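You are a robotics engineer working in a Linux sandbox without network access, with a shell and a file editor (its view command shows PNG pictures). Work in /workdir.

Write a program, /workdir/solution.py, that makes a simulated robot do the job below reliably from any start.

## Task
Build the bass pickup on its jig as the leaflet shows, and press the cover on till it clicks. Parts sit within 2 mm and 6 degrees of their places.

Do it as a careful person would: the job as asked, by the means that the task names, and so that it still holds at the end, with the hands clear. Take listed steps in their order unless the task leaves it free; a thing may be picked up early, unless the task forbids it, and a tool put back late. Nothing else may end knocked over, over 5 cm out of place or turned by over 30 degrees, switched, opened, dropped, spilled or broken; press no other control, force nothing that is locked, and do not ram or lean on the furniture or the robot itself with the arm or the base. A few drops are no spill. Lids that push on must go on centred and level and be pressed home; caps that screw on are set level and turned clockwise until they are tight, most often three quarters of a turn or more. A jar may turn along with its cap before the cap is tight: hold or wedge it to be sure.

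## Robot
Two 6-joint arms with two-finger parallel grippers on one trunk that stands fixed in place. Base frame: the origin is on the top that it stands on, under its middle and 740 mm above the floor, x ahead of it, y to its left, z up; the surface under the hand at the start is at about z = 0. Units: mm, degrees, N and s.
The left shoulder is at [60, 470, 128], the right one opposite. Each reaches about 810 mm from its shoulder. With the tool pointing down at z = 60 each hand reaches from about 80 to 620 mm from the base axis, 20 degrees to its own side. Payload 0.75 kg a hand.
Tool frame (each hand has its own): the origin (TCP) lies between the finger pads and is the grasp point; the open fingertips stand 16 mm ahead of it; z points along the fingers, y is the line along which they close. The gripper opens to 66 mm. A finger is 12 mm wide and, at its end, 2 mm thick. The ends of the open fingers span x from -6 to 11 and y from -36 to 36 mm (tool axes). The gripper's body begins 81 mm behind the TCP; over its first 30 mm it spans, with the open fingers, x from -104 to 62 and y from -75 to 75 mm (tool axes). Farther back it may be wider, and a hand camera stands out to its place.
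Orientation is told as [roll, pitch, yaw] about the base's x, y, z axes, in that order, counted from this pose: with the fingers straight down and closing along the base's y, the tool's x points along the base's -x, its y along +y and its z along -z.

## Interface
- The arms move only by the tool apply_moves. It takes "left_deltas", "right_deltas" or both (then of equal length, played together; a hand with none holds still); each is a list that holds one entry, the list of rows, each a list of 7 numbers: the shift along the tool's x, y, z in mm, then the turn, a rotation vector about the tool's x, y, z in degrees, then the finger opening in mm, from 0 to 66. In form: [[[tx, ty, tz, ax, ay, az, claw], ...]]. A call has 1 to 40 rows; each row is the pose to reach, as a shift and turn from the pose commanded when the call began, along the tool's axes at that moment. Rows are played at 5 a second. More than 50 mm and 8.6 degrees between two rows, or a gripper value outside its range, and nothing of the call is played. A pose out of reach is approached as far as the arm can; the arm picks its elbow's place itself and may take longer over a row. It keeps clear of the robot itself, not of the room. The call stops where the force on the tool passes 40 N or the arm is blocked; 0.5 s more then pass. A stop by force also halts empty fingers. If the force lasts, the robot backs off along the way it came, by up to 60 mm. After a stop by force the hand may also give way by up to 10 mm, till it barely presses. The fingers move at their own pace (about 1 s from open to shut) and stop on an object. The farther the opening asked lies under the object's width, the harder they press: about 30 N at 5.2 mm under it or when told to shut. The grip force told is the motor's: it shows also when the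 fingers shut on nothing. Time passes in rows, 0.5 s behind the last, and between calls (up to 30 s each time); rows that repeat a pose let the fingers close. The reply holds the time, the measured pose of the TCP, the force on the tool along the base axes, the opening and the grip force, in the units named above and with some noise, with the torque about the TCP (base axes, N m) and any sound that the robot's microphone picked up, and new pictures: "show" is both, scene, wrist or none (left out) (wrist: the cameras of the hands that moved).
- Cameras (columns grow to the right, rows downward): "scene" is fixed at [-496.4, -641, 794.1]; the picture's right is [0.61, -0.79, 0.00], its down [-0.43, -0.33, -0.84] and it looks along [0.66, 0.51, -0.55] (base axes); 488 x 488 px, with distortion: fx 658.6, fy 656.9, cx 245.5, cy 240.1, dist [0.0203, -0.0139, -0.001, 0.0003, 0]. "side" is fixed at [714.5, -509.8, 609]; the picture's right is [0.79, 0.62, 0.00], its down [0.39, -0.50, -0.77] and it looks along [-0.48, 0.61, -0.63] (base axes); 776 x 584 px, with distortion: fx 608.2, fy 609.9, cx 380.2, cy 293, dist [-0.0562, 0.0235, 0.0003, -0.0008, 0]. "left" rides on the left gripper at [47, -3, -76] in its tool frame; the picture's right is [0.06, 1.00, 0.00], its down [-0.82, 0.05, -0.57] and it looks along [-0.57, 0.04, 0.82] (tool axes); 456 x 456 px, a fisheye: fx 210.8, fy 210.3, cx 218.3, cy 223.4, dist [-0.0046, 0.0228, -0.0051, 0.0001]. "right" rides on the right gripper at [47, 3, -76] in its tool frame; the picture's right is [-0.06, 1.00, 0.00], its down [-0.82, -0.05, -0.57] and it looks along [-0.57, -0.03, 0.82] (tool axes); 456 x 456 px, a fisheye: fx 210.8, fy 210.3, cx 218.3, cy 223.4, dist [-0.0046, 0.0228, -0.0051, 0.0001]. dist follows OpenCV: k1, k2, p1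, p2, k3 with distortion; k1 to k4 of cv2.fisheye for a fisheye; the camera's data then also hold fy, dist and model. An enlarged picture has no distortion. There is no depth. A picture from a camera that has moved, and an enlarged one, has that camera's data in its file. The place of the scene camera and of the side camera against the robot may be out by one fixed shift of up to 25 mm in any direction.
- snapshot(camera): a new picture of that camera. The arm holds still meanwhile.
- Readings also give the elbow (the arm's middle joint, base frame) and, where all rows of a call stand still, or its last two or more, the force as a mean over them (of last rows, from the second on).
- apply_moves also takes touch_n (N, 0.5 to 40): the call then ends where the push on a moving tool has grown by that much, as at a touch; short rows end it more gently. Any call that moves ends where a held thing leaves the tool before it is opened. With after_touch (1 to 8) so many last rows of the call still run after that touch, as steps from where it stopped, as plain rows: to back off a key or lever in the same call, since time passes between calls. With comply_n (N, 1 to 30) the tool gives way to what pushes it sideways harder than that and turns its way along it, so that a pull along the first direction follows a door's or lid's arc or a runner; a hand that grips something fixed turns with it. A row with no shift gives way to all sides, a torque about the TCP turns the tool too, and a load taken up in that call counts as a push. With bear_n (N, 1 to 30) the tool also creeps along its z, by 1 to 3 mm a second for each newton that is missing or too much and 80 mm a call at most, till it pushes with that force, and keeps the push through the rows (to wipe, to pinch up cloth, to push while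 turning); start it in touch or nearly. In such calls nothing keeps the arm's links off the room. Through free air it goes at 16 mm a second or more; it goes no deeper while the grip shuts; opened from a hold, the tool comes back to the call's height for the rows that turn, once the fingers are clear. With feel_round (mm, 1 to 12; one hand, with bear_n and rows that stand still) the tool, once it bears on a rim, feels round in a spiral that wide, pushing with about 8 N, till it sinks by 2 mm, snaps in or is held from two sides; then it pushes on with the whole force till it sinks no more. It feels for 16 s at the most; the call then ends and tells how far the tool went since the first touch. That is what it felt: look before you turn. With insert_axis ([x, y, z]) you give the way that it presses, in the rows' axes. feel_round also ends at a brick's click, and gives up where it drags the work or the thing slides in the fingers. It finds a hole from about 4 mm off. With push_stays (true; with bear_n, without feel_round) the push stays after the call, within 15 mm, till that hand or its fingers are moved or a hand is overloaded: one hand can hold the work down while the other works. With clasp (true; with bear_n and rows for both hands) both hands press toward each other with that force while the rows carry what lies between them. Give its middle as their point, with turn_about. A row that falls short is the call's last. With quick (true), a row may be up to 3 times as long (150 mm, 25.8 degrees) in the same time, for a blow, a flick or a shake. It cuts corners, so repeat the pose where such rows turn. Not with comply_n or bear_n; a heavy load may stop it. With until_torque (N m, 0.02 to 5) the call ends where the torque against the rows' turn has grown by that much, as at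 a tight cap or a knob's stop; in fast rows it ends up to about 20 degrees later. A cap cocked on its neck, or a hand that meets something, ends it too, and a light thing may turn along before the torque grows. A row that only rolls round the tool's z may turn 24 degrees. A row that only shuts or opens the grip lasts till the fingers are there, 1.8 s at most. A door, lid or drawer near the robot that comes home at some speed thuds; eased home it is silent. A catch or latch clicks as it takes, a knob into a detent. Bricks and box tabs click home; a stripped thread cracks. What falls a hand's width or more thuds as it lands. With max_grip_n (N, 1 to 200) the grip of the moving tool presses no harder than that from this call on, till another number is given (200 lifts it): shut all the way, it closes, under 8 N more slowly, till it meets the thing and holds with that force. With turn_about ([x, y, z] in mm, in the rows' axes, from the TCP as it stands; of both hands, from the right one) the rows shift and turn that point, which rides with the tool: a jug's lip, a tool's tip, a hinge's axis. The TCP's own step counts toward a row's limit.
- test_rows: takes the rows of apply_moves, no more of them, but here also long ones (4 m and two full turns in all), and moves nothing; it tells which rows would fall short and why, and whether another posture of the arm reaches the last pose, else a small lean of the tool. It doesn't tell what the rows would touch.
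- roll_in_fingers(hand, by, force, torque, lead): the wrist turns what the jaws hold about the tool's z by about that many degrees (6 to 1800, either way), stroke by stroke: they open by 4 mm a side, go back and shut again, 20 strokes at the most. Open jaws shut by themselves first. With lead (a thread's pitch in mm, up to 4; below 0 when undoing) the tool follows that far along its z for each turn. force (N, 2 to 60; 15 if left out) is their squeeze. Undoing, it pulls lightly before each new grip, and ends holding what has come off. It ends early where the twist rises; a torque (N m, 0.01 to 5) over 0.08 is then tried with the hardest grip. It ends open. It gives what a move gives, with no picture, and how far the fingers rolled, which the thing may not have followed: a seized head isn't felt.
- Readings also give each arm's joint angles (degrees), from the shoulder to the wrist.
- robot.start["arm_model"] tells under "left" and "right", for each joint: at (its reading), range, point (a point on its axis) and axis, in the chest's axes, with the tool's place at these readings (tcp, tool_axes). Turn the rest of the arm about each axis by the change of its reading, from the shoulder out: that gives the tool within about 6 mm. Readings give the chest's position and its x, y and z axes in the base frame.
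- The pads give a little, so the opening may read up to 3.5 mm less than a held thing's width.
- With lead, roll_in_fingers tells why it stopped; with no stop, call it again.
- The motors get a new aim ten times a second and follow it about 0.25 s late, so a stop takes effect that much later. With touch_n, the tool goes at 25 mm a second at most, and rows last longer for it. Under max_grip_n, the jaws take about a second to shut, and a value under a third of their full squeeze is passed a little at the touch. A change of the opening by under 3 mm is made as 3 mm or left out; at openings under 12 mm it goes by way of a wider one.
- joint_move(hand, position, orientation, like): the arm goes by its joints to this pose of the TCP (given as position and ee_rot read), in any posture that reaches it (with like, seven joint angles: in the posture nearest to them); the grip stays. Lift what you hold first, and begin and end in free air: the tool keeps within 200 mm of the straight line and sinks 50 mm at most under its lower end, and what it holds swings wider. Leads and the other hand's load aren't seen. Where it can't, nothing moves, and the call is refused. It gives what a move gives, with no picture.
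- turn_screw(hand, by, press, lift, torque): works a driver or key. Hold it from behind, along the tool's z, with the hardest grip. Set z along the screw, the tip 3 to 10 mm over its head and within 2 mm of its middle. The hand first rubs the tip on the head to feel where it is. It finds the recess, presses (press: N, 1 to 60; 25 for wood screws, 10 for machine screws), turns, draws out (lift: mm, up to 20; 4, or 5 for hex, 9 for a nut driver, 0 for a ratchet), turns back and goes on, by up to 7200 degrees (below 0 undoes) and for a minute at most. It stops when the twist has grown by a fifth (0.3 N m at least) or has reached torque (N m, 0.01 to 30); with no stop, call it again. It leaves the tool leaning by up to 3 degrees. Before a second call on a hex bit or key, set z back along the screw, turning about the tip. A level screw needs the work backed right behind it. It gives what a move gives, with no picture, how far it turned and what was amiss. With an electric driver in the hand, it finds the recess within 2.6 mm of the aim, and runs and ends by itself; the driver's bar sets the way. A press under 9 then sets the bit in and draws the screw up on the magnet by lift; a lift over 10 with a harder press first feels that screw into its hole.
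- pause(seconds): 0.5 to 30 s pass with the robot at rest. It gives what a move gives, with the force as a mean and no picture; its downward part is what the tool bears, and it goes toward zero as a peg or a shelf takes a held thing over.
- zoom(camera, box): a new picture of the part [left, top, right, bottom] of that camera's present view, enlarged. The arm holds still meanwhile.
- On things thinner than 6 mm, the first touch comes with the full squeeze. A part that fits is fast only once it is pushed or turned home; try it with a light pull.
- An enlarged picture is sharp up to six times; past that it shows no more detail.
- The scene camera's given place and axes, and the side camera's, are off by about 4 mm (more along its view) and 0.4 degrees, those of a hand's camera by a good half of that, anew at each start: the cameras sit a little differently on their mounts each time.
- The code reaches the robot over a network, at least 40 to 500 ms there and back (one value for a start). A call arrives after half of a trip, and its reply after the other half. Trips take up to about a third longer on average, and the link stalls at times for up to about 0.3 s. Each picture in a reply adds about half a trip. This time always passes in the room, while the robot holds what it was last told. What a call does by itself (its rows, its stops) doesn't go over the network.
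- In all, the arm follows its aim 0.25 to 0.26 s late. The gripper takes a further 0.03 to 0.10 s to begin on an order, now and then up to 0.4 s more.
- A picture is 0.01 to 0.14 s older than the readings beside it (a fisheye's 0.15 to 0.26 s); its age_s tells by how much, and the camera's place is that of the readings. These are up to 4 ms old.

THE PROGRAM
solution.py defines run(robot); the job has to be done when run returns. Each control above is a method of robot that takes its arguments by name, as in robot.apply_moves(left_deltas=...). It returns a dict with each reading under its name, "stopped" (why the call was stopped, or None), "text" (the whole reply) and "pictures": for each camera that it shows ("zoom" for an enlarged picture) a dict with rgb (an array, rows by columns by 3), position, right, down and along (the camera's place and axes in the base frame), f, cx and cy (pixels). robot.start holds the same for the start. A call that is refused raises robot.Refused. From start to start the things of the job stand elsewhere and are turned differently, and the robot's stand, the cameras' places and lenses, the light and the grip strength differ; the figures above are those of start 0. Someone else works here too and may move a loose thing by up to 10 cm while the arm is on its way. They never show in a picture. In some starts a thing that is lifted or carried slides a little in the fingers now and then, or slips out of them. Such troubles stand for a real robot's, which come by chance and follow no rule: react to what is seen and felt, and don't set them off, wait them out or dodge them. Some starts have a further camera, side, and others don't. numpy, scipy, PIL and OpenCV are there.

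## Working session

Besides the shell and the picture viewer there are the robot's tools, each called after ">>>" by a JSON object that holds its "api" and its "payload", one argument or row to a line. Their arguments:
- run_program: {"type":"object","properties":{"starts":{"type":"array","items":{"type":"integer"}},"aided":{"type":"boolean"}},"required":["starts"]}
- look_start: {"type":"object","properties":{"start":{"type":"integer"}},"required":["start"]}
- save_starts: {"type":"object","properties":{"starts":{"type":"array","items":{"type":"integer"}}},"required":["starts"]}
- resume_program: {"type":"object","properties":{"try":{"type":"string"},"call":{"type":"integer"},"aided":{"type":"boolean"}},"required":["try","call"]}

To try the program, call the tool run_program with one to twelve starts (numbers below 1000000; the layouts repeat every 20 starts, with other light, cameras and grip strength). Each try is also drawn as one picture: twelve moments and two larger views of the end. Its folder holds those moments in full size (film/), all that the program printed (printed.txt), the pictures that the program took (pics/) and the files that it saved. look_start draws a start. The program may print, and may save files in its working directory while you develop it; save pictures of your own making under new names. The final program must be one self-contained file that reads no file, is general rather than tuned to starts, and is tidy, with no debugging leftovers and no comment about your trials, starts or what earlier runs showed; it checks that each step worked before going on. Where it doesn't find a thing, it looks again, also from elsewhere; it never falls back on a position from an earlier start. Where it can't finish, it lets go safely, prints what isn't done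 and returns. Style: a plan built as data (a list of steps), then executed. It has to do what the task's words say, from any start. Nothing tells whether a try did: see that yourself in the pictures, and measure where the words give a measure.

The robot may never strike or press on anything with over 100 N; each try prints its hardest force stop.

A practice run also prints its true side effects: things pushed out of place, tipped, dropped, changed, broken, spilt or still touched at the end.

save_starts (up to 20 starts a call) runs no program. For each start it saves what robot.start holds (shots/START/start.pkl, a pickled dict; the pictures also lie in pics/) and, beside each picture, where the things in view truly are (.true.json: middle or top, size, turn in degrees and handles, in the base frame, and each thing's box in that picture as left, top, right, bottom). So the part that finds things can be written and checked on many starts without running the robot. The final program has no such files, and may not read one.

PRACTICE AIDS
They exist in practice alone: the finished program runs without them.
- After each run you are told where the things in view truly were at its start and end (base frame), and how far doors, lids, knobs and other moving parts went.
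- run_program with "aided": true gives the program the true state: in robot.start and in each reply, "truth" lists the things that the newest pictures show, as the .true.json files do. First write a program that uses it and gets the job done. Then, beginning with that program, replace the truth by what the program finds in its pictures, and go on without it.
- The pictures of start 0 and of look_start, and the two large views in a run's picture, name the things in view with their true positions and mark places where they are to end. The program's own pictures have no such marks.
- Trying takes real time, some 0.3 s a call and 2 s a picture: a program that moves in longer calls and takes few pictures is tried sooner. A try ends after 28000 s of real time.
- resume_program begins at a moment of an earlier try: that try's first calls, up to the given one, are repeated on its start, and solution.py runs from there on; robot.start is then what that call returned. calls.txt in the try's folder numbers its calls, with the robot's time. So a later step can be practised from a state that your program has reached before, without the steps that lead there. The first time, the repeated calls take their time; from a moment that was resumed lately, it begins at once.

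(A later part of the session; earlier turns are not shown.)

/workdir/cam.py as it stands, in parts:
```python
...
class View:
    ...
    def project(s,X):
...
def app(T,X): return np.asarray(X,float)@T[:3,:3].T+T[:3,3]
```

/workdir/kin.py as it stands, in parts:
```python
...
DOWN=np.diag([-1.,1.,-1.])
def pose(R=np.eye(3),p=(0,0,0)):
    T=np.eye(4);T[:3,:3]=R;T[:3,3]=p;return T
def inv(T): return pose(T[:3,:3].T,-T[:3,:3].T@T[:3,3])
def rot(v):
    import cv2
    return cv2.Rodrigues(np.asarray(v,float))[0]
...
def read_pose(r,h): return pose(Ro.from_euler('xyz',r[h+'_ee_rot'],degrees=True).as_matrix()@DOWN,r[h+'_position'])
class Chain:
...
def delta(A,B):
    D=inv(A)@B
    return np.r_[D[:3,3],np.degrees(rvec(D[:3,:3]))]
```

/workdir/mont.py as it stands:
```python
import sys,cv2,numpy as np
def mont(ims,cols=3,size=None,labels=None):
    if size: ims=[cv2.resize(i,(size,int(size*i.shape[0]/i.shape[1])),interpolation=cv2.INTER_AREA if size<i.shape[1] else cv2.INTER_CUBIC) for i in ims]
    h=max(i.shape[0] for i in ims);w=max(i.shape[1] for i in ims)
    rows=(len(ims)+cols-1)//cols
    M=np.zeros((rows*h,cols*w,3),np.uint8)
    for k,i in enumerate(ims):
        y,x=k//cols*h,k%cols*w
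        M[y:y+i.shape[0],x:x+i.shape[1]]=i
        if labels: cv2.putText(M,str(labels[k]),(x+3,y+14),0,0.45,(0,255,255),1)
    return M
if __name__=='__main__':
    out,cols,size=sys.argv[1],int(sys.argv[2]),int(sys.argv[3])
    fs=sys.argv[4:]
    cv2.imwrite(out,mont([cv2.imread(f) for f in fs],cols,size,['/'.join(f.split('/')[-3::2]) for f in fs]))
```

View /workdir/v/a.png

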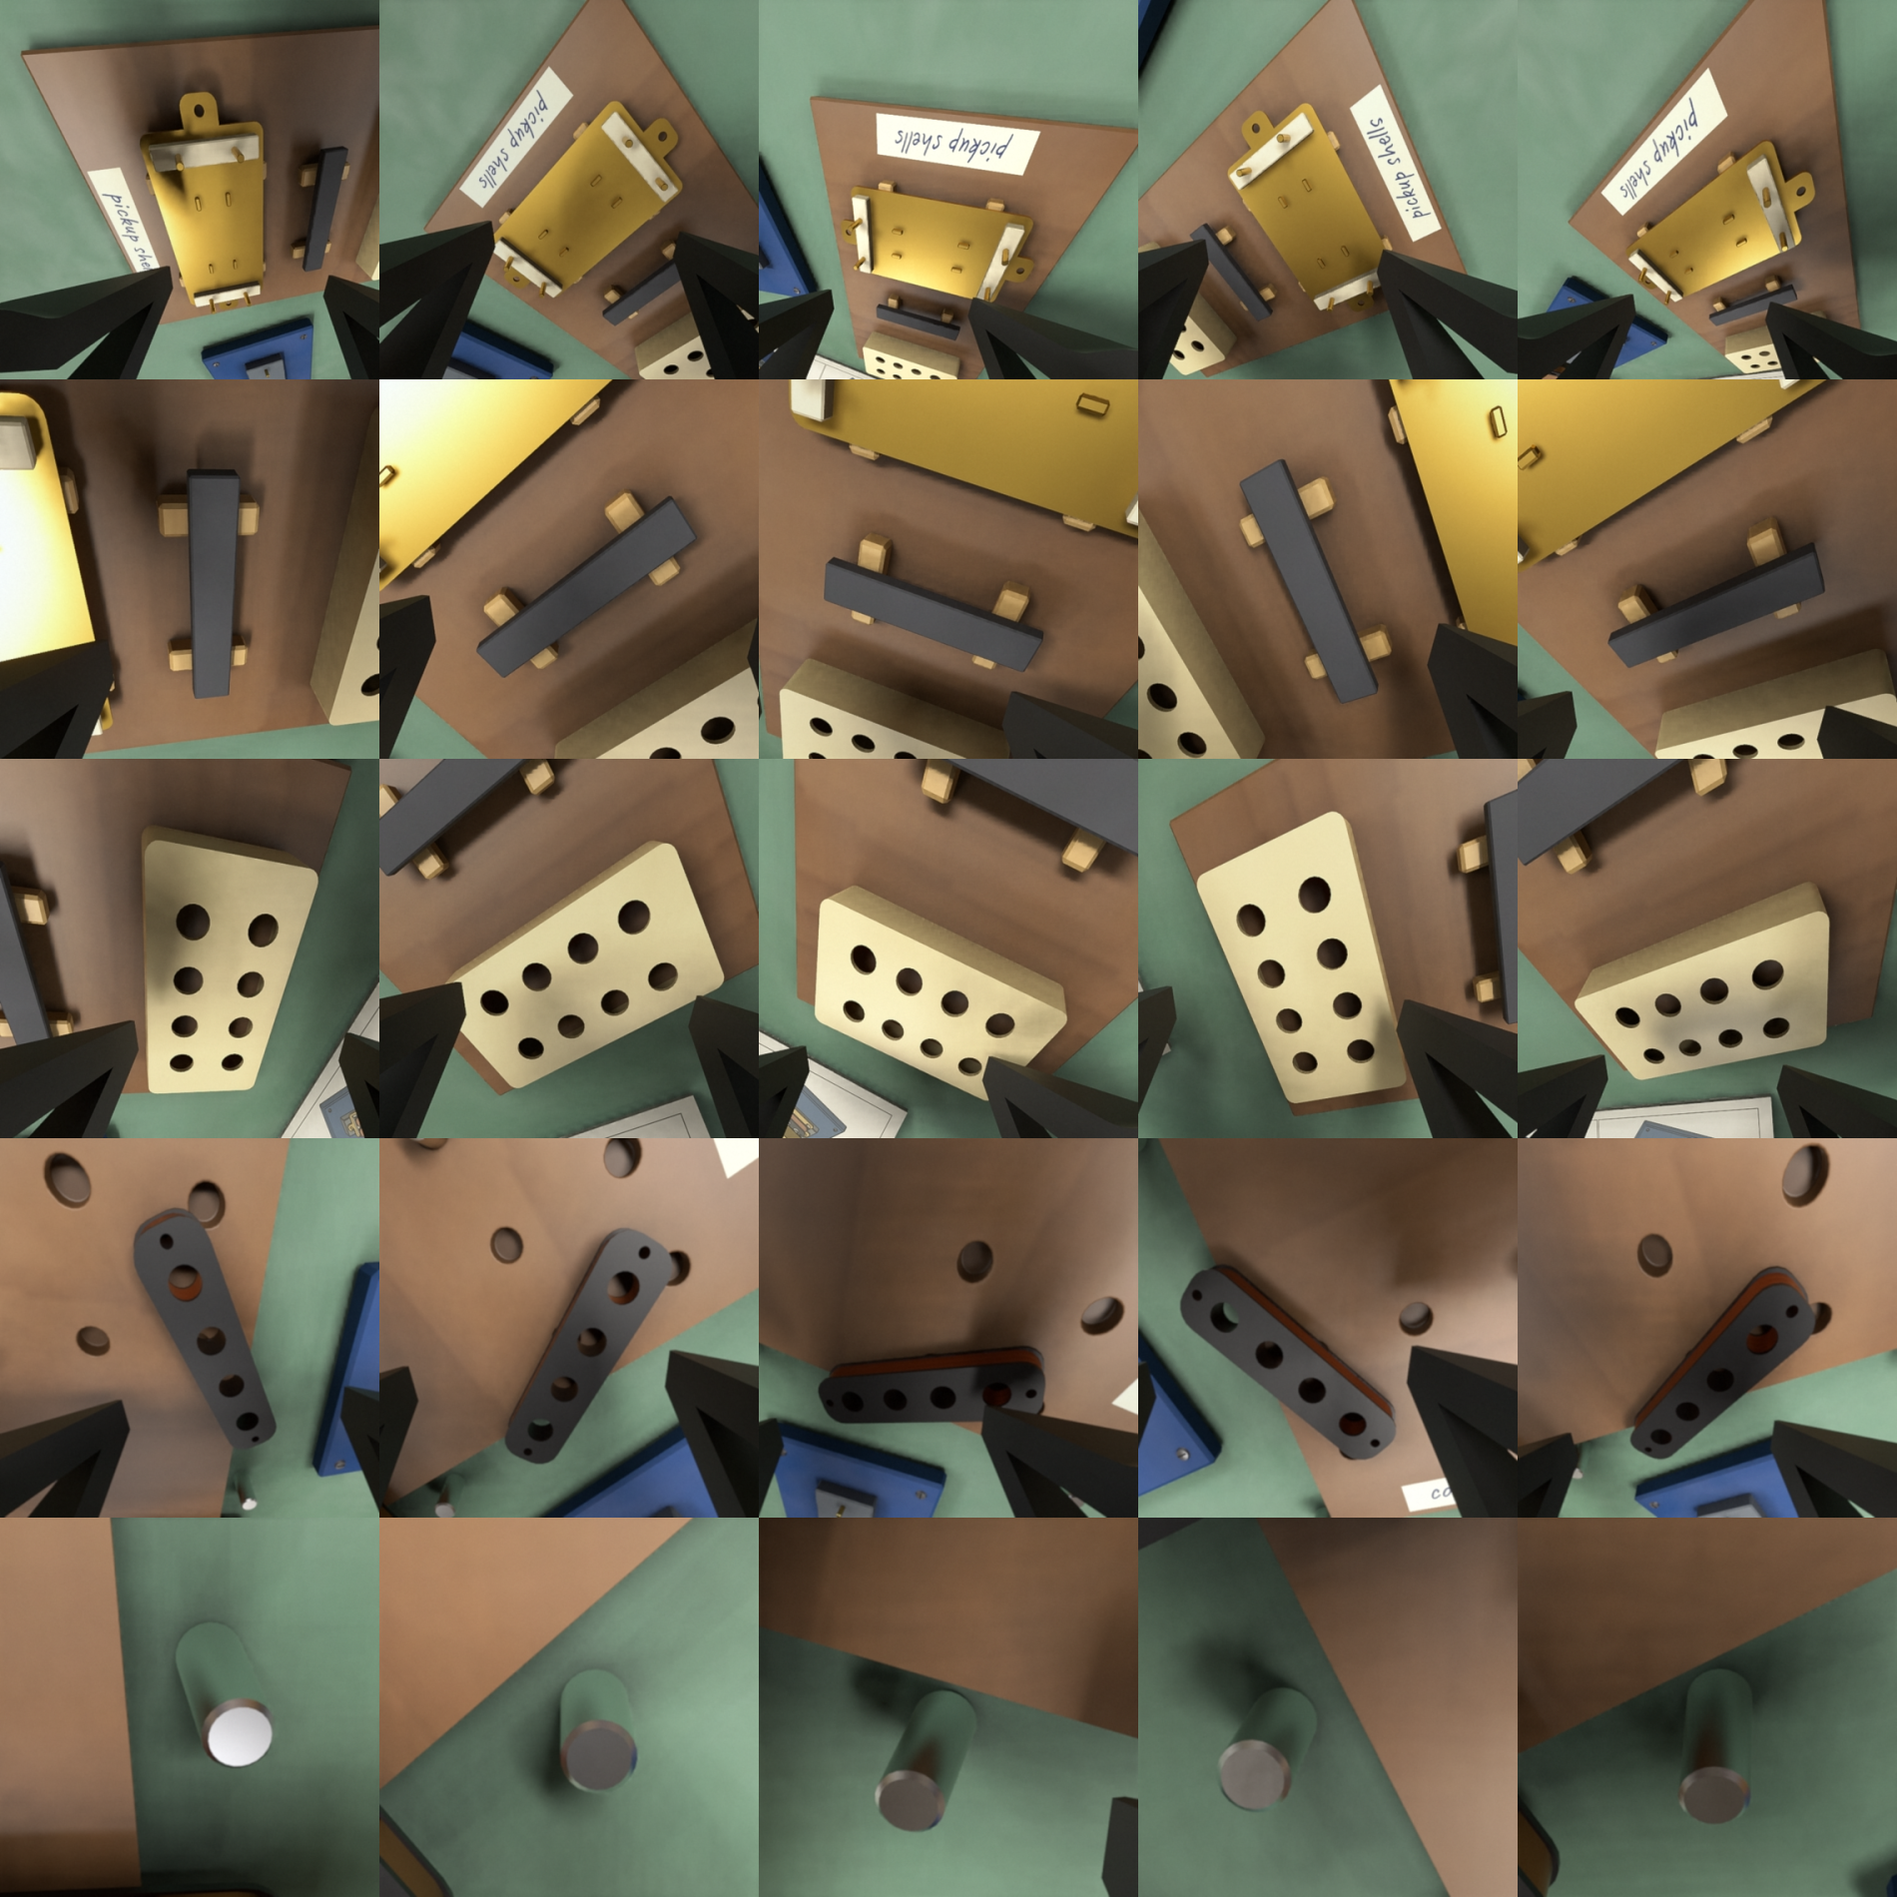

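```bash
cd /workdir
cat > fit.py <<'E'
import numpy as np,cv2
from cam import *
def outline(a,b,r,n):
    pts=[]
    for k,(sx,sy) in enumerate(((1,1),(-1,1),(-1,-1),(1,-1))):
        t=np.radians(90*k+np.linspace(0,90,n+1))
        pts.append(np.c_[sx*(a-r)+r*np.cos(t),sy*(b-r)+r*np.sin(t)])
    return np.vstack(pts)
def circle(r,n=24):
    t=np.arange(n)*2*np.pi/n
    return r*np.c_[np.cos(t),np.sin(t)]
def unit(v): return v/np.maximum(np.linalg.norm(v,axis=-1,keepdims=True),1e-12)
class Shape:
    def __init__(s): s.E=[];s.solids=[]
    def edges(s,A,B,n1,n2,crease,w):
        s.E.append(np.c_[A,B,np.broadcast_to(n1,A.shape),np.broadcast_to(n2,A.shape),np.broadcast_to(crease,len(A)),np.broadcast_to(w,len(A))])
    def loft(s,rings,w=1,sharp=.6,foot=1):
        rings=np.array(rings);nxt=np.roll(rings,-1,1)
        N=unit(np.cross(nxt[:-1]-rings[:-1],rings[1:]-rings[:-1]))
        cap=np.ones((1,rings.shape[1],1))
        top=unit(np.cross(rings[-1],nxt[-1]).sum(0));bot=-unit(np.cross(rings[0],nxt[0]).sum(0))
        M=np.concatenate([cap*bot,N,cap*top])
        for i in range(len(rings)): s.edges(rings[i],nxt[i],M[i],M[i+1],(M[i]*M[i+1]).sum(1)<sharp,w*(foot if i==0 else 1))
        for i in range(len(N)): s.edges(rings[i],rings[i+1],N[i],np.roll(N[i],1,0),(N[i]*np.roll(N[i],1,0)).sum(1)<sharp,w)
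        n=np.vstack([N.reshape(-1,3),top,bot]);p=np.vstack([rings[:-1].reshape(-1,3),rings[-1,0],rings[0,0]])
        s.solids.append(np.c_[n,(n*p).sum(1)])
        return s
    def prism(s,levels,at=(0,0),**k):
        return s.loft([np.c_[o+at,np.full(len(o),z)] for z,o in levels],**k)
    def slab(s,a,b,r,z0,z1,at=(0,0),**k):
        o=outline(a,b,r,6);return s.prism([(z0,o),(z1,o)],at,**k)
    def block(s,a,b,z0,z1,c,at=(0,0),**k):
        o=outline(a,b,c,1);i=outline(a-c,b-c,.01,1)
        return s.prism([(z0,i),(z0+c,o),(z1-c,o),(z1,i)],at,**k)
    def rod(s,r,z0,z1,c,at=(0,0),both=False,**k):
        lv=[(z0,circle(r-c)),(z0+c,circle(r))] if both else [(z0,circle(r))]
        return s.prism(lv+[(z1-c,circle(r)),(z1,circle(r-c))],at,**k)
    def hole(s,r,z,at,w=1,up=1):
        A=np.c_[circle(r)+at,np.full(24,z)]
        s.edges(A,np.roll(A,-1,0),[0,0,up],[0,0,up],1,w);return s
    def done(s,step=2.,counts=None):
        E=np.vstack(s.E);L=np.linalg.norm(E[:,3:6]-E[:,:3],axis=1)
        n=np.ceil(L/step).astype(int)*(L>.05) if counts is None else counts;s.counts=n
        i=np.repeat(np.arange(len(E)),n);t=(np.arange(len(i))-np.repeat(np.cumsum(n)-n,n)+.5)/n[i]
        s.P=E[i,:3]+t[:,None]*(E[i,3:6]-E[i,:3]);s.D=unit(E[i,3:6]-E[i,:3]);s.n1=E[i,6:9];s.n2=E[i,9:12];s.crease=E[i,12]>0
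        s.w=E[i,13]*L[i]/n[i]
        return s
    def hides(s,eye,P,grow=-.1):
        out=np.zeros(len(P),bool)
        for S in s.solids:
            a=P@S[:,:3].T-S[:,3]-grow;b=S[:,:3]@eye-S[:,3]-grow
            with np.errstate(all='ignore'): t=a/(a-b)
            lo=np.where(a>0,np.where(b>0,2,t),0).max(1);hi=np.where((a<=0)&(b>0),t,1).min(1)
            out|=lo<hi
        return out
    def seen(s,eye):
        f1=((eye-s.P)*s.n1).sum(1)>0;f2=((eye-s.P)*s.n2).sum(1)>0
        i=np.flatnonzero(((f1!=f2)|(f1&s.crease))&(s.w>0))
        return i[~s.hides(eye,s.P[i])]
def prep(v):
    if not hasattr(v,'img'):
        v.img=cv2.GaussianBlur(np.sqrt(v.rgb.astype(np.float32)+8)*16,(0,0),.7)
    return v.img
def trace(v,T,sh,i):
    X=app(T,sh.P[i]);u=v.project(X);t=v.project(X+sh.D[i]@T[:3,:3].T*.1)-u
    ln=np.linalg.norm(t,axis=1)*10;t=unit(t)
    return X,u,t,np.c_[-t[:,1],t[:,0]],ln
def profile(v,u,t,n,reach):
    k=np.arange(-reach-1,reach+2,dtype=np.float32)
    g=0
    for o in(-1.2,0,1.2):
        m=(u[:,None]+o*t[:,None]+k[None,:,None]*n[:,None]).astype(np.float32)
        g=g+cv2.remap(prep(v),m[...,0],m[...,1],cv2.INTER_LINEAR,borderMode=cv2.BORDER_REPLICATE)
    return np.linalg.norm(g[:,2:]-g[:,:-2],axis=2)/6
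def match(v,T,sh,reach,hide=None):
    i=sh.seen(inv(T)[:3,3])
    X,u,t,n,ln=trace(v,T,sh,i)
    H,W=v.rgb.shape[:2]
    ok=(u>3).all(1)&(u<[W-4,H-4]).all(1)&(X[:,2]>5)
    if hide: ok&=~hide(X)
    i,u,t,n,ln=i[ok],u[ok],t[ok],n[ok],ln[ok]
    if not len(i): return i,u,n,ln,ln
    g=profile(v,u,t,n,reach+1);k=np.arange(-reach,reach+1)
    c=g[:,1:-1];peak=(c>=g[:,:-2])&(c>=g[:,2:])
    sc=np.where(peak,np.minimum(c,12)+.1*c,0)*np.exp(-.5*(k/(reach*.6))**2)
    j=sc.argmax(1);r=np.arange(len(j));a,b,d=g[r,j],g[r,j+1],g[r,j+2]
    off=k[j]+np.clip(.5*(a-d)/np.minimum(a-2*b+d,-1e-6),-.5,.5)
    q=np.where(peak[r,j],b*b/(b*b+9),0)
    return i,u+off[:,None]*n,n,q*sh.w[i],off
def twist(x): return pose(rot(x[3:]),x[:3])
def refine(views,T,sh,reaches=(16,10,6,4,3,2)):
    for reach in reaches:
        M=[(v,inv(v.T),match(v,inv(v.T)@T,sh,reach)) for v in views]
        for it in range(4):
            A=np.eye(6)*1e-4;b=np.zeros(6);tot=0;good=0
            for v,W,(i,u,n,w,_) in M:
                if not len(i): continue
                C=W@T;X=app(C,sh.P[i]);p=v.project(X);e=((u-p)*n).sum(1)
                G=np.stack([((v.project(X+C[:3,k]*.01)-p)*n).sum(1)*100 for k in range(3)],1)
                J=np.c_[G,np.cross(sh.P[i],G)]
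                ww=w/(1+(e/max(.5,reach/4))**2)
                A+=J.T@(J*ww[:,None]);b+=J.T@(e*ww);tot+=sh.w[i].sum();good+=(w*(abs(e)<1)).sum()
            T=T@twist(np.linalg.solve(A,b))
    return T,good/max(tot,1e-9)
def draw(v,T,sh,z=2):
    im=cv2.resize(v.rgb[...,::-1],None,fx=z,fy=z,interpolation=cv2.INTER_CUBIC).copy();C=inv(v.T)@T
    i=sh.seen(inv(C)[:3,3]);u=v.project(app(C,sh.P[i]))
    for p in np.clip(u,-1e3,1e4): cv2.circle(im,tuple(np.round(((p+.5)*z-.5)*16).astype(int)),12,(255,0,255),-1,cv2.LINE_AA,4)
    return im
E
cat > geo.py <<'E'
from fit import *
S4=[(1,1),(1,-1),(-1,1),(-1,-1)]
def jig(p):
    s=Shape().block(85,55,0,p['h1'],p['c1'],foot=0).block(p['a'],p['b'],p['h1']-2,p['h2'],p['c2'],foot=0)
    for sx in(1,-1): s.rod(p['pr'],p['h2'],p['pz'],p['pc'],(sx*p['px'],0),w=2,foot=.1)
    for sx,sy in S4: s.rod(p['sr'],p['h1'],p['sz'],.2,(sx*p['sx'],sy*p['sy']))
    return s
def base(p):
    s=Shape().slab(p['a'],p['b'],p['r'],0,p['t'])
    for sx in(1,-1):
        s.slab(p['ea'],p['eb'],p['er'],0,p['t'],(sx*(57-p['ea']),0)).hole(p['hr'],p['t'],(sx*p['hx'],0),w=2)
        s.block(p['sa'],p['sb'],p['t']-1,p['sz'],p['sc'],(sx*p['sx'],0),foot=0)
    for sx,sy in S4:
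        s.rod(p['pr'],p['sz'],p['pz'],p['pc'],(sx*p['px'],sy*p['py']),w=2,foot=.1)
        s.block(p['la'],p['lb'],p['t']-.3,p['lz'],.3,(sx*p['lx'],sy*p['ly']),foot=0)
    return s
def bar(p): return Shape().block(34,p['b'],0,p['h'],p['c'])
def coil(p):
    s=Shape().slab(p['a'],p['b'],p['r'],0,p['t']).slab(p['a'],p['b'],p['r'],p['h']-p['t'],p['h']).slab(p['a']-1,p['b']-1,p['r'],p['t'],p['h']-p['t'],w=0)
    for x in(-27,-9,9,27): s.hole(p['hr'],p['h'],(x,0))
    for x in(1,-1): s.hole(p['sr'],p['h'],(x*p['sx'],0))
    return s
def cover(p):
    s=Shape().slab(47,p['b'],p['r'],0,p['h'])
    for x in(-1.5,-.5,.5,1.5):
        for y in(1,-1): s.hole(p['hr'],p['h'],(x*p['dx'],y*p['dy']))
    return s
def pole(p): return Shape().rod(p['r'],0,23,p['c'],both=True,sharp=.8)
G={'jig':(jig,dict(h1=14,c1=1.5,a=60,b=18,h2=26,c2=1,pr=1.5,pz=34,pc=.3,px=51.5,sr=3.5,sz=15,sx=75,sy=45)),
'brass baseplate':(base,dict(a=47,b=25.5,r=4,t=2,ea=8,eb=7,er=4,hr=2,hx=51.5,sa=4,sb=23,sz=8,sc=.5,sx=39.5,pr=1.5,pz=20,pc=.3,px=39.5,py=11.5,la=3,lb=1,lz=4,lx=19,ly=7.5)),
'ferrite bar':(bar,dict(b=6,h=6,c=.5)),
'copper coil':(coil,dict(a=43.5,b=11,r=9,t=1.5,h=13,hr=5.1,sr=1.9,sx=39)),
'pickup cover':(cover,dict(b=25.5,r=4,h=22,hr=5.2,dx=18.5,dy=11.5)),
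'steel pole':(pole,dict(r=4.75,c=.8))}
E
cat > an2.py <<'E'
import pickle,sys,itertools
from geo import *;from mont import mont
np.set_printoptions(precision=2,suppress=True,linewidth=200)
def gscore(v,T,sh,i,blur):
    if not hasattr(v,'G') or v.Gb!=blur:
        im=prep(v);gx=cv2.Sobel(im,-1,1,0)/8;gy=cv2.Sobel(im,-1,0,1)/8
        xx,yy,xy=(gx*gx).sum(2),(gy*gy).sum(2),(gx*gy).sum(2);m=xx+yy+16
        v.G=cv2.GaussianBlur(np.dstack([(xx-yy)/m,2*xy/m]),(0,0),blur);v.Gb=blur
    X,u,t,n,ln=trace(v,T,sh,i);u=u.astype(np.float32)
    g=cv2.remap(v.G,u[None,:,0],u[None,:,1],cv2.INTER_LINEAR)[0]
    return ((g[:,0]*(n[:,0]**2-n[:,1]**2)+g[:,1]*2*n[:,0]*n[:,1])*sh.w[i]).sum()
def coarse(v,T,sh,rng=18,st=2):
    W=inv(v.T);i=sh.seen(inv(W@T)[:3,3])[::2];best=[]
    for a in(-3,0,3):
      for x in np.arange(-rng,rng+1,st):
        for y in np.arange(-rng,rng+1,st):
            U=T@twist(np.array([x,y,0,0,0,np.radians(a)]));best.append((gscore(v,W@U,sh,i,3),U))
    best.sort(key=lambda b:-b[0]);return [b[1] for b in best[:5]]
if __name__=='__main__':
  out=[]
  for run in sys.argv[1:]:
    st,log=pickle.load(open(f'runs/{run}/log.pkl','rb'))
    for k,l in enumerate(log):
        t=[t for t in st['truth'] if l['tag'] in t['name']][0]
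        T=pose(rot([0,0,np.radians(t['yaw'])]),t['centre'][:2]+[t['foot_top_z'][0]])
        f,p=G[l['tag']];sh=f(p).done();v=View(l['zoom'])
        if l['tag']=='jig' and 'start16' in run and k>0:
            c=[T,pose(rot([0,0,np.radians(52)]),[163,38,0])]
        else: c=[T]
        U,q=max((refine([v],U,sh) for T in c for U in coarse(v,T,sh)),key=lambda a:a[1])
        print(run,k,l['tag'],round(q,2),delta(T,U));l['fit']=U;l['q']=q;l['run']=run;out.append(l)
  pickle.dump(out,open('fits.pkl','wb'))
E
time python3 an2.py 008_start1 008_start16 > an2.txt; awk 'NR%3==0' an2.txt
```

```text
008_start1 2 jig 0.82 [ 1.16  2.17  0.4   0.93  0.22 -0.46]
008_start1 5 jig 0.6 [ 0.78  0.72  0.11  1.4  -0.03 -0.23]
008_start1 8 jig 0.75 [ 0.13  1.83 -0.06  1.33  0.09 -0.29]
008_start1 11 jig 0.6 [ 2.92  2.94  1.63  1.11 -0.03 -0.55]
008_start1 14 jig 0.75 [ 3.16  2.43  1.42  1.31 -0.22 -0.19]
008_start1 17 jig 0.77 [ 1.36  1.9   0.5   1.09  0.04 -0.43]
008_start1 20 brass baseplate 0.75 [-0.71  0.91 -0.26  1.27  0.49 -1.48]
008_start1 23 ferrite bar 0.89 [ 1.94  2.67 -2.58 -0.22 -2.26 -1.93]
008_start1 26 ferrite bar 0.9 [ 0.52  0.74 -0.9   6.91  1.83 -1.29]
008_start1 29 pickup cover 0.77 [-1.29  2.22 -0.44  1.17  0.3  -1.51]
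008_start1 32 pickup cover 0.85 [-0.72  1.69  0.03  1.28  0.31 -1.6 ]
008_start1 35 jig 0.9 [-6.86 -1.49  2.08 -0.38  1.95 -2.12]
008_start1 38 jig 0.79 [-11.8   -1.66   2.98  -0.46   2.66  -1.8 ]
008_start1 41 jig 0.91 [-9.34  0.16  2.8  -0.31  2.   -2.2 ]
008_start1 44 jig 0.72 [-7.59 -5.46  1.04  0.24  1.99 -1.61]
008_start1 47 jig 0.7 [-8.97 -7.82  1.85 -0.7   1.97 -1.81]
008_start1 50 jig 0.74 [-5.96 -1.35  1.65 -0.08  1.88 -2.02]
008_start1 53 copper coil 0.54 [ 2.68  4.62  2.92  1.82 -1.3  -2.73]
008_start1 56 steel pole 0.68 [ -3.34   5.07   2.35   2.46  -0.6  -47.7 ]
008_start1 59 steel pole 0.7 [ 2.87  7.33  3.53  2.85 -1.43 18.86]
008_start16 1 jig 0.75 [-46.24  55.5    2.54   0.39   0.89   0.67]
008_start16 4 jig 0.79 [-46.05  54.47   2.54   0.19   0.33   0.48]
008_start16 7 jig 0.83 [-45.15  55.44   3.19   0.51   0.5    0.58]
008_start16 10 jig 0.6 [-46.95  55.5    2.31   0.56   0.86   0.49]
008_start16 13 jig 0.7 [-45.34  57.23   2.19   1.01   1.05   0.48]
008_start16 16 jig 0.92 [-48.03  57.46   2.68   0.77  -0.     0.61]
008_start16 19 brass baseplate 0.86 [-2.31  0.69 -0.36  0.1   0.19  1.76]
008_start16 22 brass baseplate 0.76 [-2.28  0.14 -0.29 -0.66 -0.32  1.59]
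008_start16 25 ferrite bar 0.77 [-1.98 -0.07  1.35  5.76  6.15  5.47]
008_start16 28 pickup cover 0.84 [ 0.82 -0.05 -0.86  0.72  0.14  1.48]
008_start16 31 pickup cover 0.81 [ 1.18 -2.77 -0.81  0.4  -0.52  1.65]
008_start16 34 jig 0.76 [-46.94  55.21   6.77  -0.85  -0.83  -0.36]
008_start16 37 jig 0.75 [-47.28  54.51   5.08  -1.39  -0.88  -0.22]
008_start16 40 jig 0.6 [-45.72  59.21   3.17  -0.44   1.02   1.25]
008_start16 43 jig 0.74 [-46.33  56.13   8.33  -1.02  -0.76  -0.43]
008_start16 46 jig 0.52 [-45.48  58.96   2.68  -1.07  -3.58  -0.46]
008_start16 49 jig 0.82 [-46.37  54.27   7.13  -1.15  -0.63  -0.54]
008_start16 52 copper coil 0.75 [ 0.87  2.27  4.83  0.72 -0.79  1.16]
008_start16 55 copper coil 0.72 [-0.1  -0.93  4.1   0.99 -0.43  1.48]
008_start16 58 steel pole 0.49 [  0.61  -6.13   1.3   -5.96  -0.19 -18.46]
real	0m44.624s
user	0m41.312s
sys	0m1.068s
```

```bash
cd /workdir; cat > an3.py <<'E'
import pickle,sys
from geo import *;from mont import mont
np.set_printoptions(precision=2,suppress=True,linewidth=200)
L=pickle.load(open('fits.pkl','rb'))
def bundle(f,p,VT,reaches=(6,5,4,3,3,2,2,2),fixed=()):
    p=dict(p);keys=[k for k in p if k not in fixed];VT=list(VT)
    for reach in reaches:
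        sh=f(p).done(1.)
        dP=[(f({**p,k:p[k]+.01}).done(counts=sh.counts).P-sh.P)*100 for k in keys]
        A=np.eye(len(keys))*2.;b=np.zeros(len(keys));qs=[]
        for n_,(v,T) in enumerate(VT):
            T,q=refine([v],T,sh,(reach,));VT[n_]=(v,T);qs.append(q);C=inv(v.T)@T
            i,u,n,w,e=match(v,C,sh,reach);X=app(C,sh.P[i]);p0=v.project(X)
            Gm=np.stack([((v.project(X+C[:3,k]*.01)-p0)*n).sum(1)*100 for k in range(3)],1)
            J=np.c_[Gm,np.cross(sh.P[i],Gm)];K=np.stack([(d[i]*Gm).sum(1) for d in dP],1)
            w=w/(1+(e/max(.7,reach/4))**2)
            K=K-J@np.linalg.solve(J.T@(J*w[:,None])+1e-4*np.eye(6),J.T@(K*w[:,None]))
            A+=K.T@(K*w[:,None]);b+=K.T@(e*w)
        for k,d in zip(keys,np.linalg.solve(A,b)): p[k]+=np.clip(d,-.6,.6)
        for k in p: p[k]=max(p[k],.1)
    return p,VT,qs
if __name__=='__main__':
  ims=[]
  for tag in sys.argv[1:] or G:
    f,p=G[tag]
    VT=[(View(l['zoom']),l['fit']) for l in L if l['tag']==tag and l['q']>.6][:36]
    p,VT,qs=bundle(f,p,VT)
    print(tag,{k:round(float(x),2) for k,x in p.items()},np.array(qs))
    k=np.argsort(qs)[len(qs)//2];ims.append(draw(*VT[k],f(p).done(2.5),1.5))
  cv2.imwrite('v/a.png',mont(ims,3))
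E
time python3 an3.py
```

```text
jig {'h1': 14.65, 'c1': 2.25, 'a': 59.78, 'b': 18.85, 'h2': 24.79, 'c2': 1.18, 'pr': 1.54, 'pz': 32.97, 'pc': 1.35, 'px': 52.1, 'sr': 2.72, 'sz': 15.66, 'sx': 74.09, 'sy': 44.14} [0.87 0.91 0.9  0.91 0.93 0.92 0.85 0.86 0.95 0.92 0.92 0.87 0.87 0.93 0.94 0.88 0.86 0.88 0.96 0.91 0.88 0.84 0.84 0.76 0.95 0.94 0.89 0.87 0.91 0.89 0.86 0.95 0.92 0.88 0.81 0.85]
brass baseplate {'a': 47.06, 'b': 25.52, 'r': 4.28, 't': 0.1, 'ea': 8.32, 'eb': 7.06, 'er': 4.18, 'hr': 1.88, 'hx': 52.02, 'sa': 3.89, 'sb': 21.91, 'sz': 6.69, 'sc': 0.86, 'sx': 39.56, 'pr': 1.42, 'pz': 19.0, 'pc': 1.32, 'px': 39.56, 'py': 11.53, 'la': 3.04, 'lb': 1.04, 'lz': 2.85, 'lx': 19.03, 'ly': 7.36} [0.84 0.87 0.85 0.76 0.85 0.84 0.9  0.89 0.75 0.85]
ferrite bar {'b': 6.01, 'h': 5.65, 'c': 0.42} [0.9  0.88 0.89 0.91 0.96 0.93 0.88 0.75 0.9  0.95]
copper coil {'a': 41.24, 'b': 10.46, 'r': 7.74, 't': 0.1, 'h': 12.05, 'hr': 4.61, 'sr': 1.61, 'sx': 37.42} [0.93 0.95 0.95 0.74 0.91 0.95]
pickup cover {'b': 25.53, 'r': 4.16, 'h': 21.42, 'hr': 5.13, 'dx': 18.98, 'dy': 11.5} [0.9  0.94 0.95 0.93 0.98 0.97 1.   0.98 0.93 0.98]
steel pole {'r': 4.76, 'c': 0.76} [0.71 0.72 0.81 0.7  0.72 0.73 0.79 0.76 0.71]
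real	0m10.639s
user	0m10.020s
sys	0m0.178s
```

View /workdir/v/a.png

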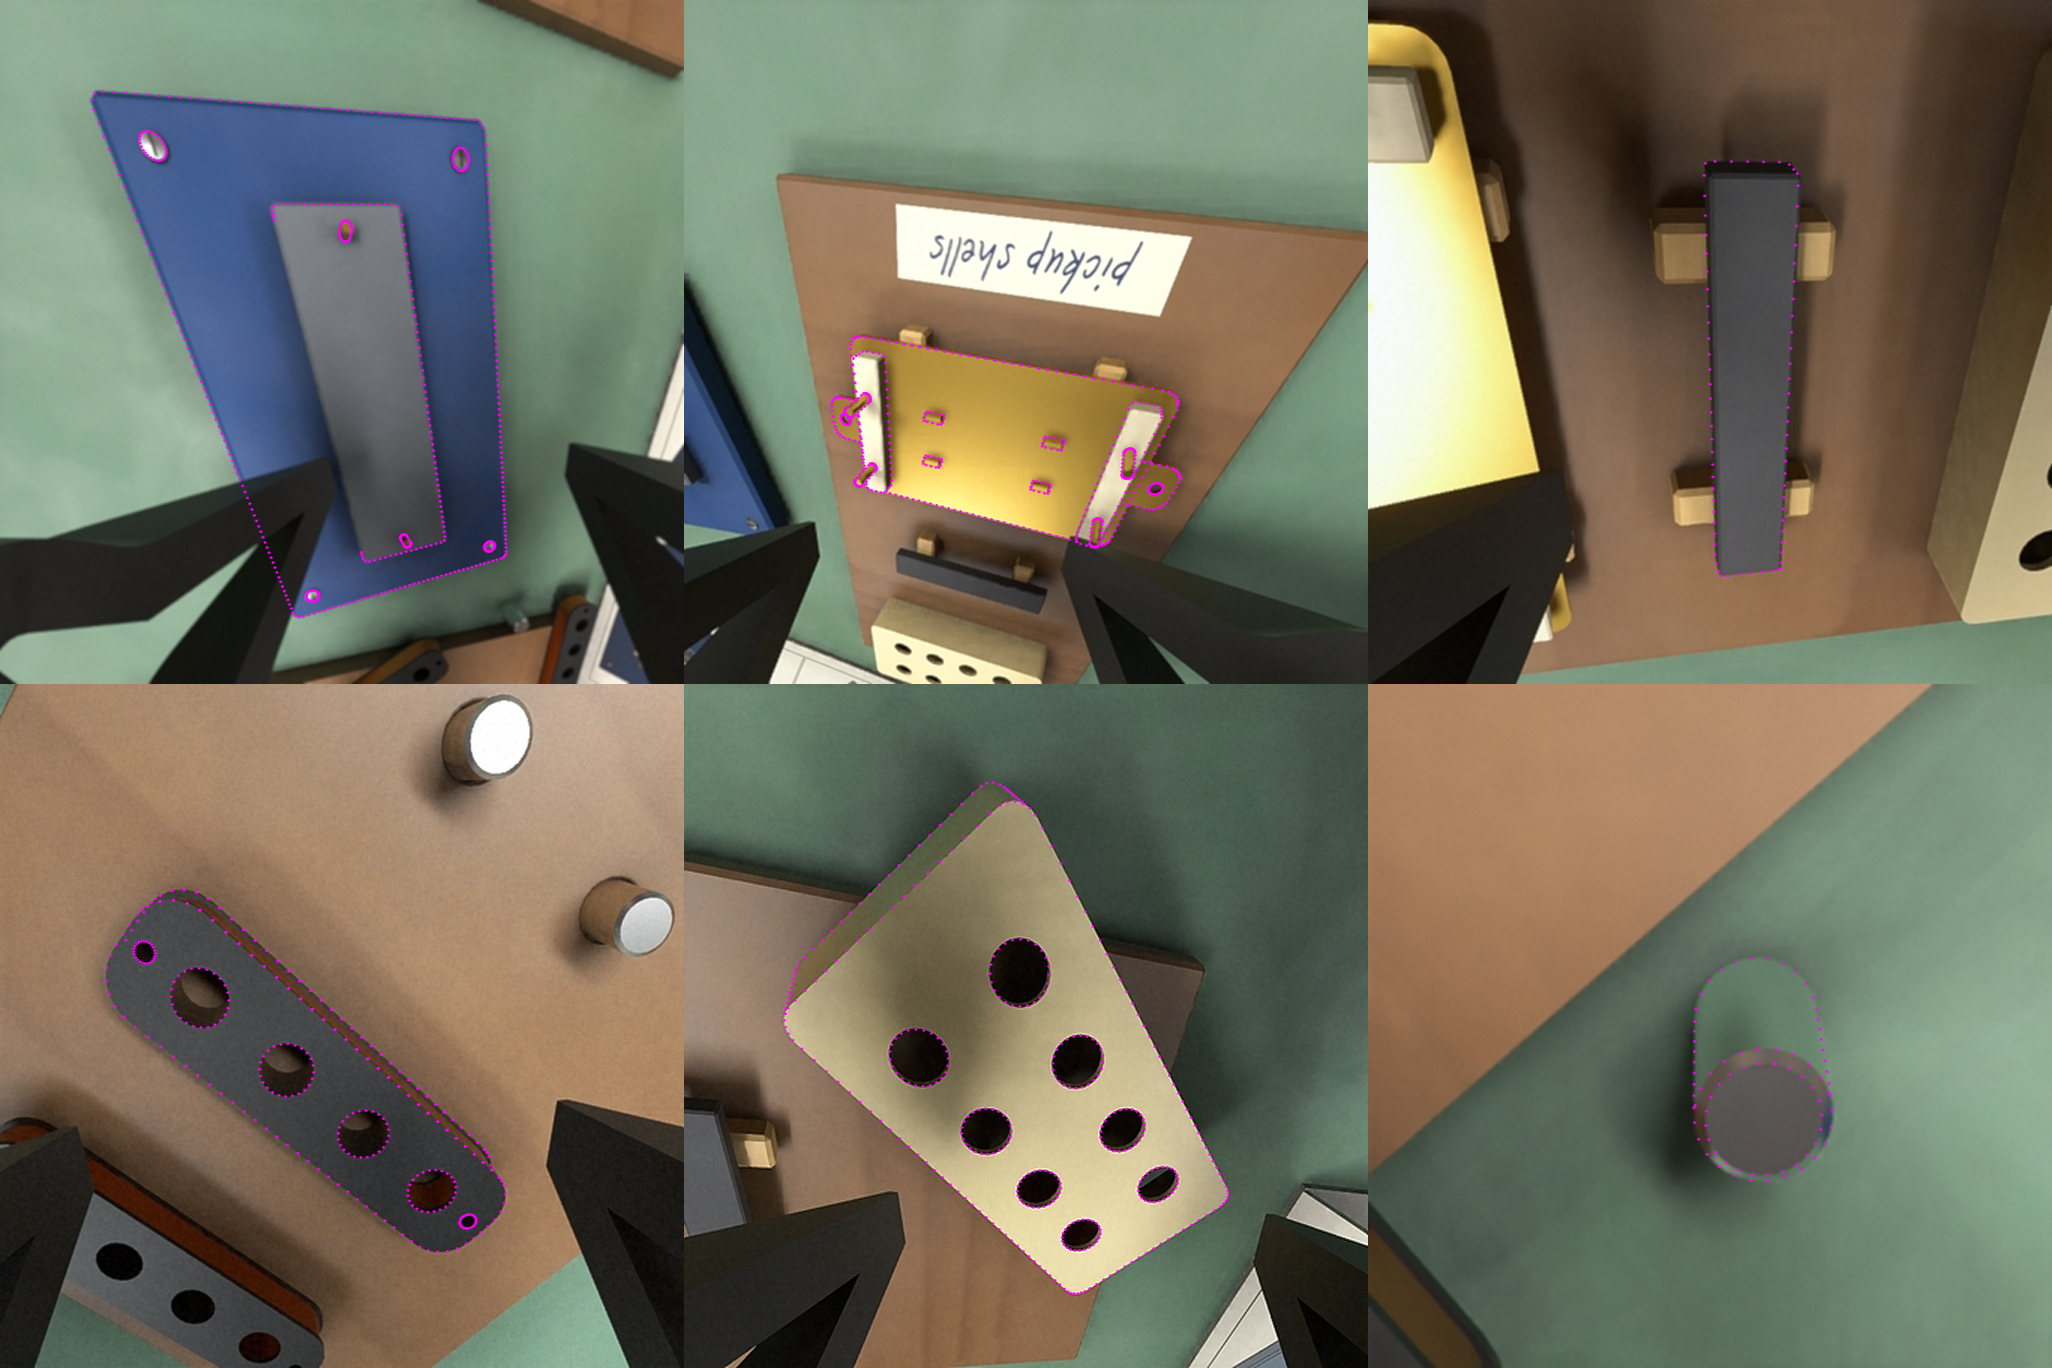

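```bash
cd /workdir; cat > dev.py <<'E'
import numpy as np,pickle
from kin import *
from cam import *
def tool(p,yaw,lean_az=0,lean=0):
    a=np.radians(lean_az)
    return pose(rot(np.radians(lean)*np.array([-np.sin(a),np.cos(a),0]))@rot([0,0,np.radians(yaw)])@DOWN,p)
class Dev:
    def __init__(s,robot):
        s.robot=robot;s.log=[];s.ch={h:Chain(robot.start,h) for h in('left','right')}
        s.C={h:read_pose(robot.start,h) for h in s.ch};s.r=None
        s.tr={}
        for t in robot.start.get('truth',[]): s.tr.setdefault(t['name'],[]).append(t)
    def go(s,h,T,w=66,**k):
        d=delta(s.C[h],T);n=int(max(np.linalg.norm(d[:3])/30,np.linalg.norm(d[3:])/7))+2
        s.r=r=s.robot.apply_moves(**{h+'_deltas':[[list(d*min(1,i/n))+[w] for i in range(1,min(n+2,40)+1)]]},**k)
        s.C[h]=T
        if r['stopped']: print(r['text'])
        return r
    def shot(s,h,X,rad,tag):
        r1=s.robot.snapshot(camera=h);v=View(r1['pictures'][h])
        c=app(inv(v.T),X);u=v.project(c);z=rad/np.linalg.norm(c)*v.f[0];H,W=v.rgb.shape[:2]
        box=np.clip([u[0]-z*W/H,u[1]-z,u[0]+z*W/H,u[1]+z],0,[W,H,W,H])
        r2=s.robot.zoom(camera=h,box=[float(b) for b in box])
        s.log.append(dict(h=h,tag=tag,r={a:b for a,b in s.r.items() if a not in('pictures','truth','text')},raw=r1['pictures'][h],zoom=r2['pictures']['zoom']))
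    def save(s): pickle.dump(({k:v for k,v in s.robot.start.items() if k!='pictures'},s.log),open('log.pkl','wb'))
E
cat > solution.py <<'E'
import numpy as np, sys, pickle
sys.path.insert(0,'/workdir')
from dev import *
def run(robot):
    d=Dev(robot)
    try:
        d.go('right',tool([250,-450,200],0))
        S=View(robot.start['pictures']['side']).T
        P=np.array([250,80,200.]);a=(P-S[:3,3]);a/=np.linalg.norm(a)
        z=S[:3,1]-a*(a@S[:3,1]);z/=np.linalg.norm(z)
        for x,w in ((np.cross(z,a),66),(a,66),(a,10),(a,0)):
            R=np.array([x,np.cross(z,x),z]).T
            d.go('left',pose(R,P),w);d.go('left',pose(R,P),w)
            d.shot('side',P-z*90,130,'grip');d.shot('side',P-z*25,55,'grip')
            d.shot('left',P,40,'own')
        for n,off,rad in(('pickup jig',[52,0,10],12),('pickup jig',[0,0,0],80),('brass baseplate',[43,0,0],25),('brass baseplate',[0,0,0],60),('ferrite bar',[0,0,0],40),('pickup cover',[0,0,0],55)):
            t=d.tr[n][0];X=np.array(t['centre'])+rot([0,0,np.radians(t['yaw'])])@off
            az=np.degrees(np.arctan2(470-X[1],60-X[0]))
            for dy in(0,):
                T=tool(X+[0,0,50],az+180+dy,az,38)
                d.go('left',T);d.shot('left',X,rad,n)
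        d.go('left',tool([280,330,200],0))
        for n,k,rad in(('copper coil',0,50),('copper coil',1,50),('steel pole',0,20),('steel pole',4,20)):
            t=d.tr[n][k];X=np.array(t['centre'])
            az=np.degrees(np.arctan2(-470-X[1],60-X[0]))
            d.go('right',tool(X+[-20,0,55],az+180,az,38));d.shot('right',X,rad,n)
    finally: d.save()
E
```

```text
(no output)
```

>>> {"api": "run_program", "payload": {
  "starts": [0],
  "aided": true
}}

```text
start 0: the program ran to its end; ended at 58 s after 64 calls; force stops 0; side effects: none; picture: runs/009_start0/film.png
truly, at the start (base frame, mm): pickup jig middle [287.0, 44.0, 17.0], turned 171.0 degrees; brass baseplate middle [258.0, 247.0, 26.0], turned -92.0 degrees; ferrite bar middle [318.0, 245.0, 19.0], turned -92.0 degrees; copper coil middle [373.0, -137.0, 21.0], turned 169.0 degrees; copper coil middle [447.0, -228.0, 7.0], turned 93.0 degrees; steel pole middle [265.0, -78.0, 12.0], turned -70.0 degrees; steel pole middle [331.0, -81.0, 12.0], turned 27.0 degrees; steel pole middle [227.0, -81.0, 12.0], turned 100.0 degrees; steel pole middle [250.0, -257.0, 12.0], turned -74.0 degrees; steel pole middle [292.0, -111.0, 18.0], turned -90.0 degrees; steel pole middle [292.0, -147.0, 18.0], turned -90.0 degrees; steel pole middle [292.0, -183.0, 18.0], turned -90.0 degrees; steel pole middle [292.0, -219.0, 18.0], turned -90.0 degrees; pickup cover middle [372.0, 217.0, 19.0], turned -106.0 degrees; pickup leaflet middle [564.0, 44.0, 133.0], turned -92.0 degrees; shell board middle [313.0, 245.0, 8.0], turned -92.0 degrees
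truly, at the end (base frame, mm): pickup jig middle [287.0, 44.0, 17.0], turned 171.0 degrees; brass baseplate middle [258.0, 247.0, 26.0], turned -92.0 degrees; ferrite bar middle [318.0, 245.0, 19.0], turned -92.0 degrees; copper coil middle [373.0, -137.0, 21.0], turned 169.0 degrees; copper coil middle [447.0, -228.0, 7.0], turned 93.0 degrees; steel pole middle [265.0, -78.0, 12.0], turned -70.0 degrees; steel pole middle [331.0, -81.0, 12.0], turned 27.0 degrees; steel pole middle [227.0, -81.0, 12.0], turned 100.0 degrees; steel pole middle [250.0, -257.0, 12.0], turned -74.0 degrees; steel pole middle [292.0, -111.0, 18.0], turned -90.0 degrees; steel pole middle [292.0, -147.0, 18.0], turned -90.0 degrees; steel pole middle [292.0, -183.0, 18.0], turned -90.0 degrees; steel pole middle [292.0, -219.0, 18.0], turned -90.0 degrees; pickup cover middle [372.0, 217.0, 19.0], turned -106.0 degrees; pole block middle [320.0, -165.0, 7.0], turned -90.0 degrees; shell board middle [313.0, 245.0, 8.0], turned -92.0 degrees
```

```bash
cd /workdir; python3 - <<'E'
import pickle,cv2
from mont import mont
from cam import *
st,log=pickle.load(open('runs/009_start0/log.pkl','rb'))
ims=[]
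for k,l in enumerate(log):
    if l['tag']!='grip' or k in(7,9): continue
    v=View(l['zoom']);im=np.clip(255*(v.rgb[...,::-1]/255.)**.6,0,255).astype(np.uint8).copy();T=inv(v.T)@read_pose(l['r'],'left')
    ax=0 if k<3 else 1
    st_=20 if k%3==0 else 10
    for a in range(-120,121,st_):
        for z in range(-220,21,st_):
            X=np.zeros(3);X[ax]=a;X[2]=z;u=v.project(app(T,X)).round().astype(int)
            cv2.circle(im,tuple(u),3 if a==z==0 else 1,(0,0,255) if a%100 and z%100 else (0,255,255),-1)
    ims.append(im)
cv2.imwrite('v/a.png',mont(ims,2))
cv2.imwrite('v/b.png',mont([l['zoom']['rgb'][...,::-1] for l in log if l['tag']!='grip'],5,380))
E
```

```text
(no output)
```

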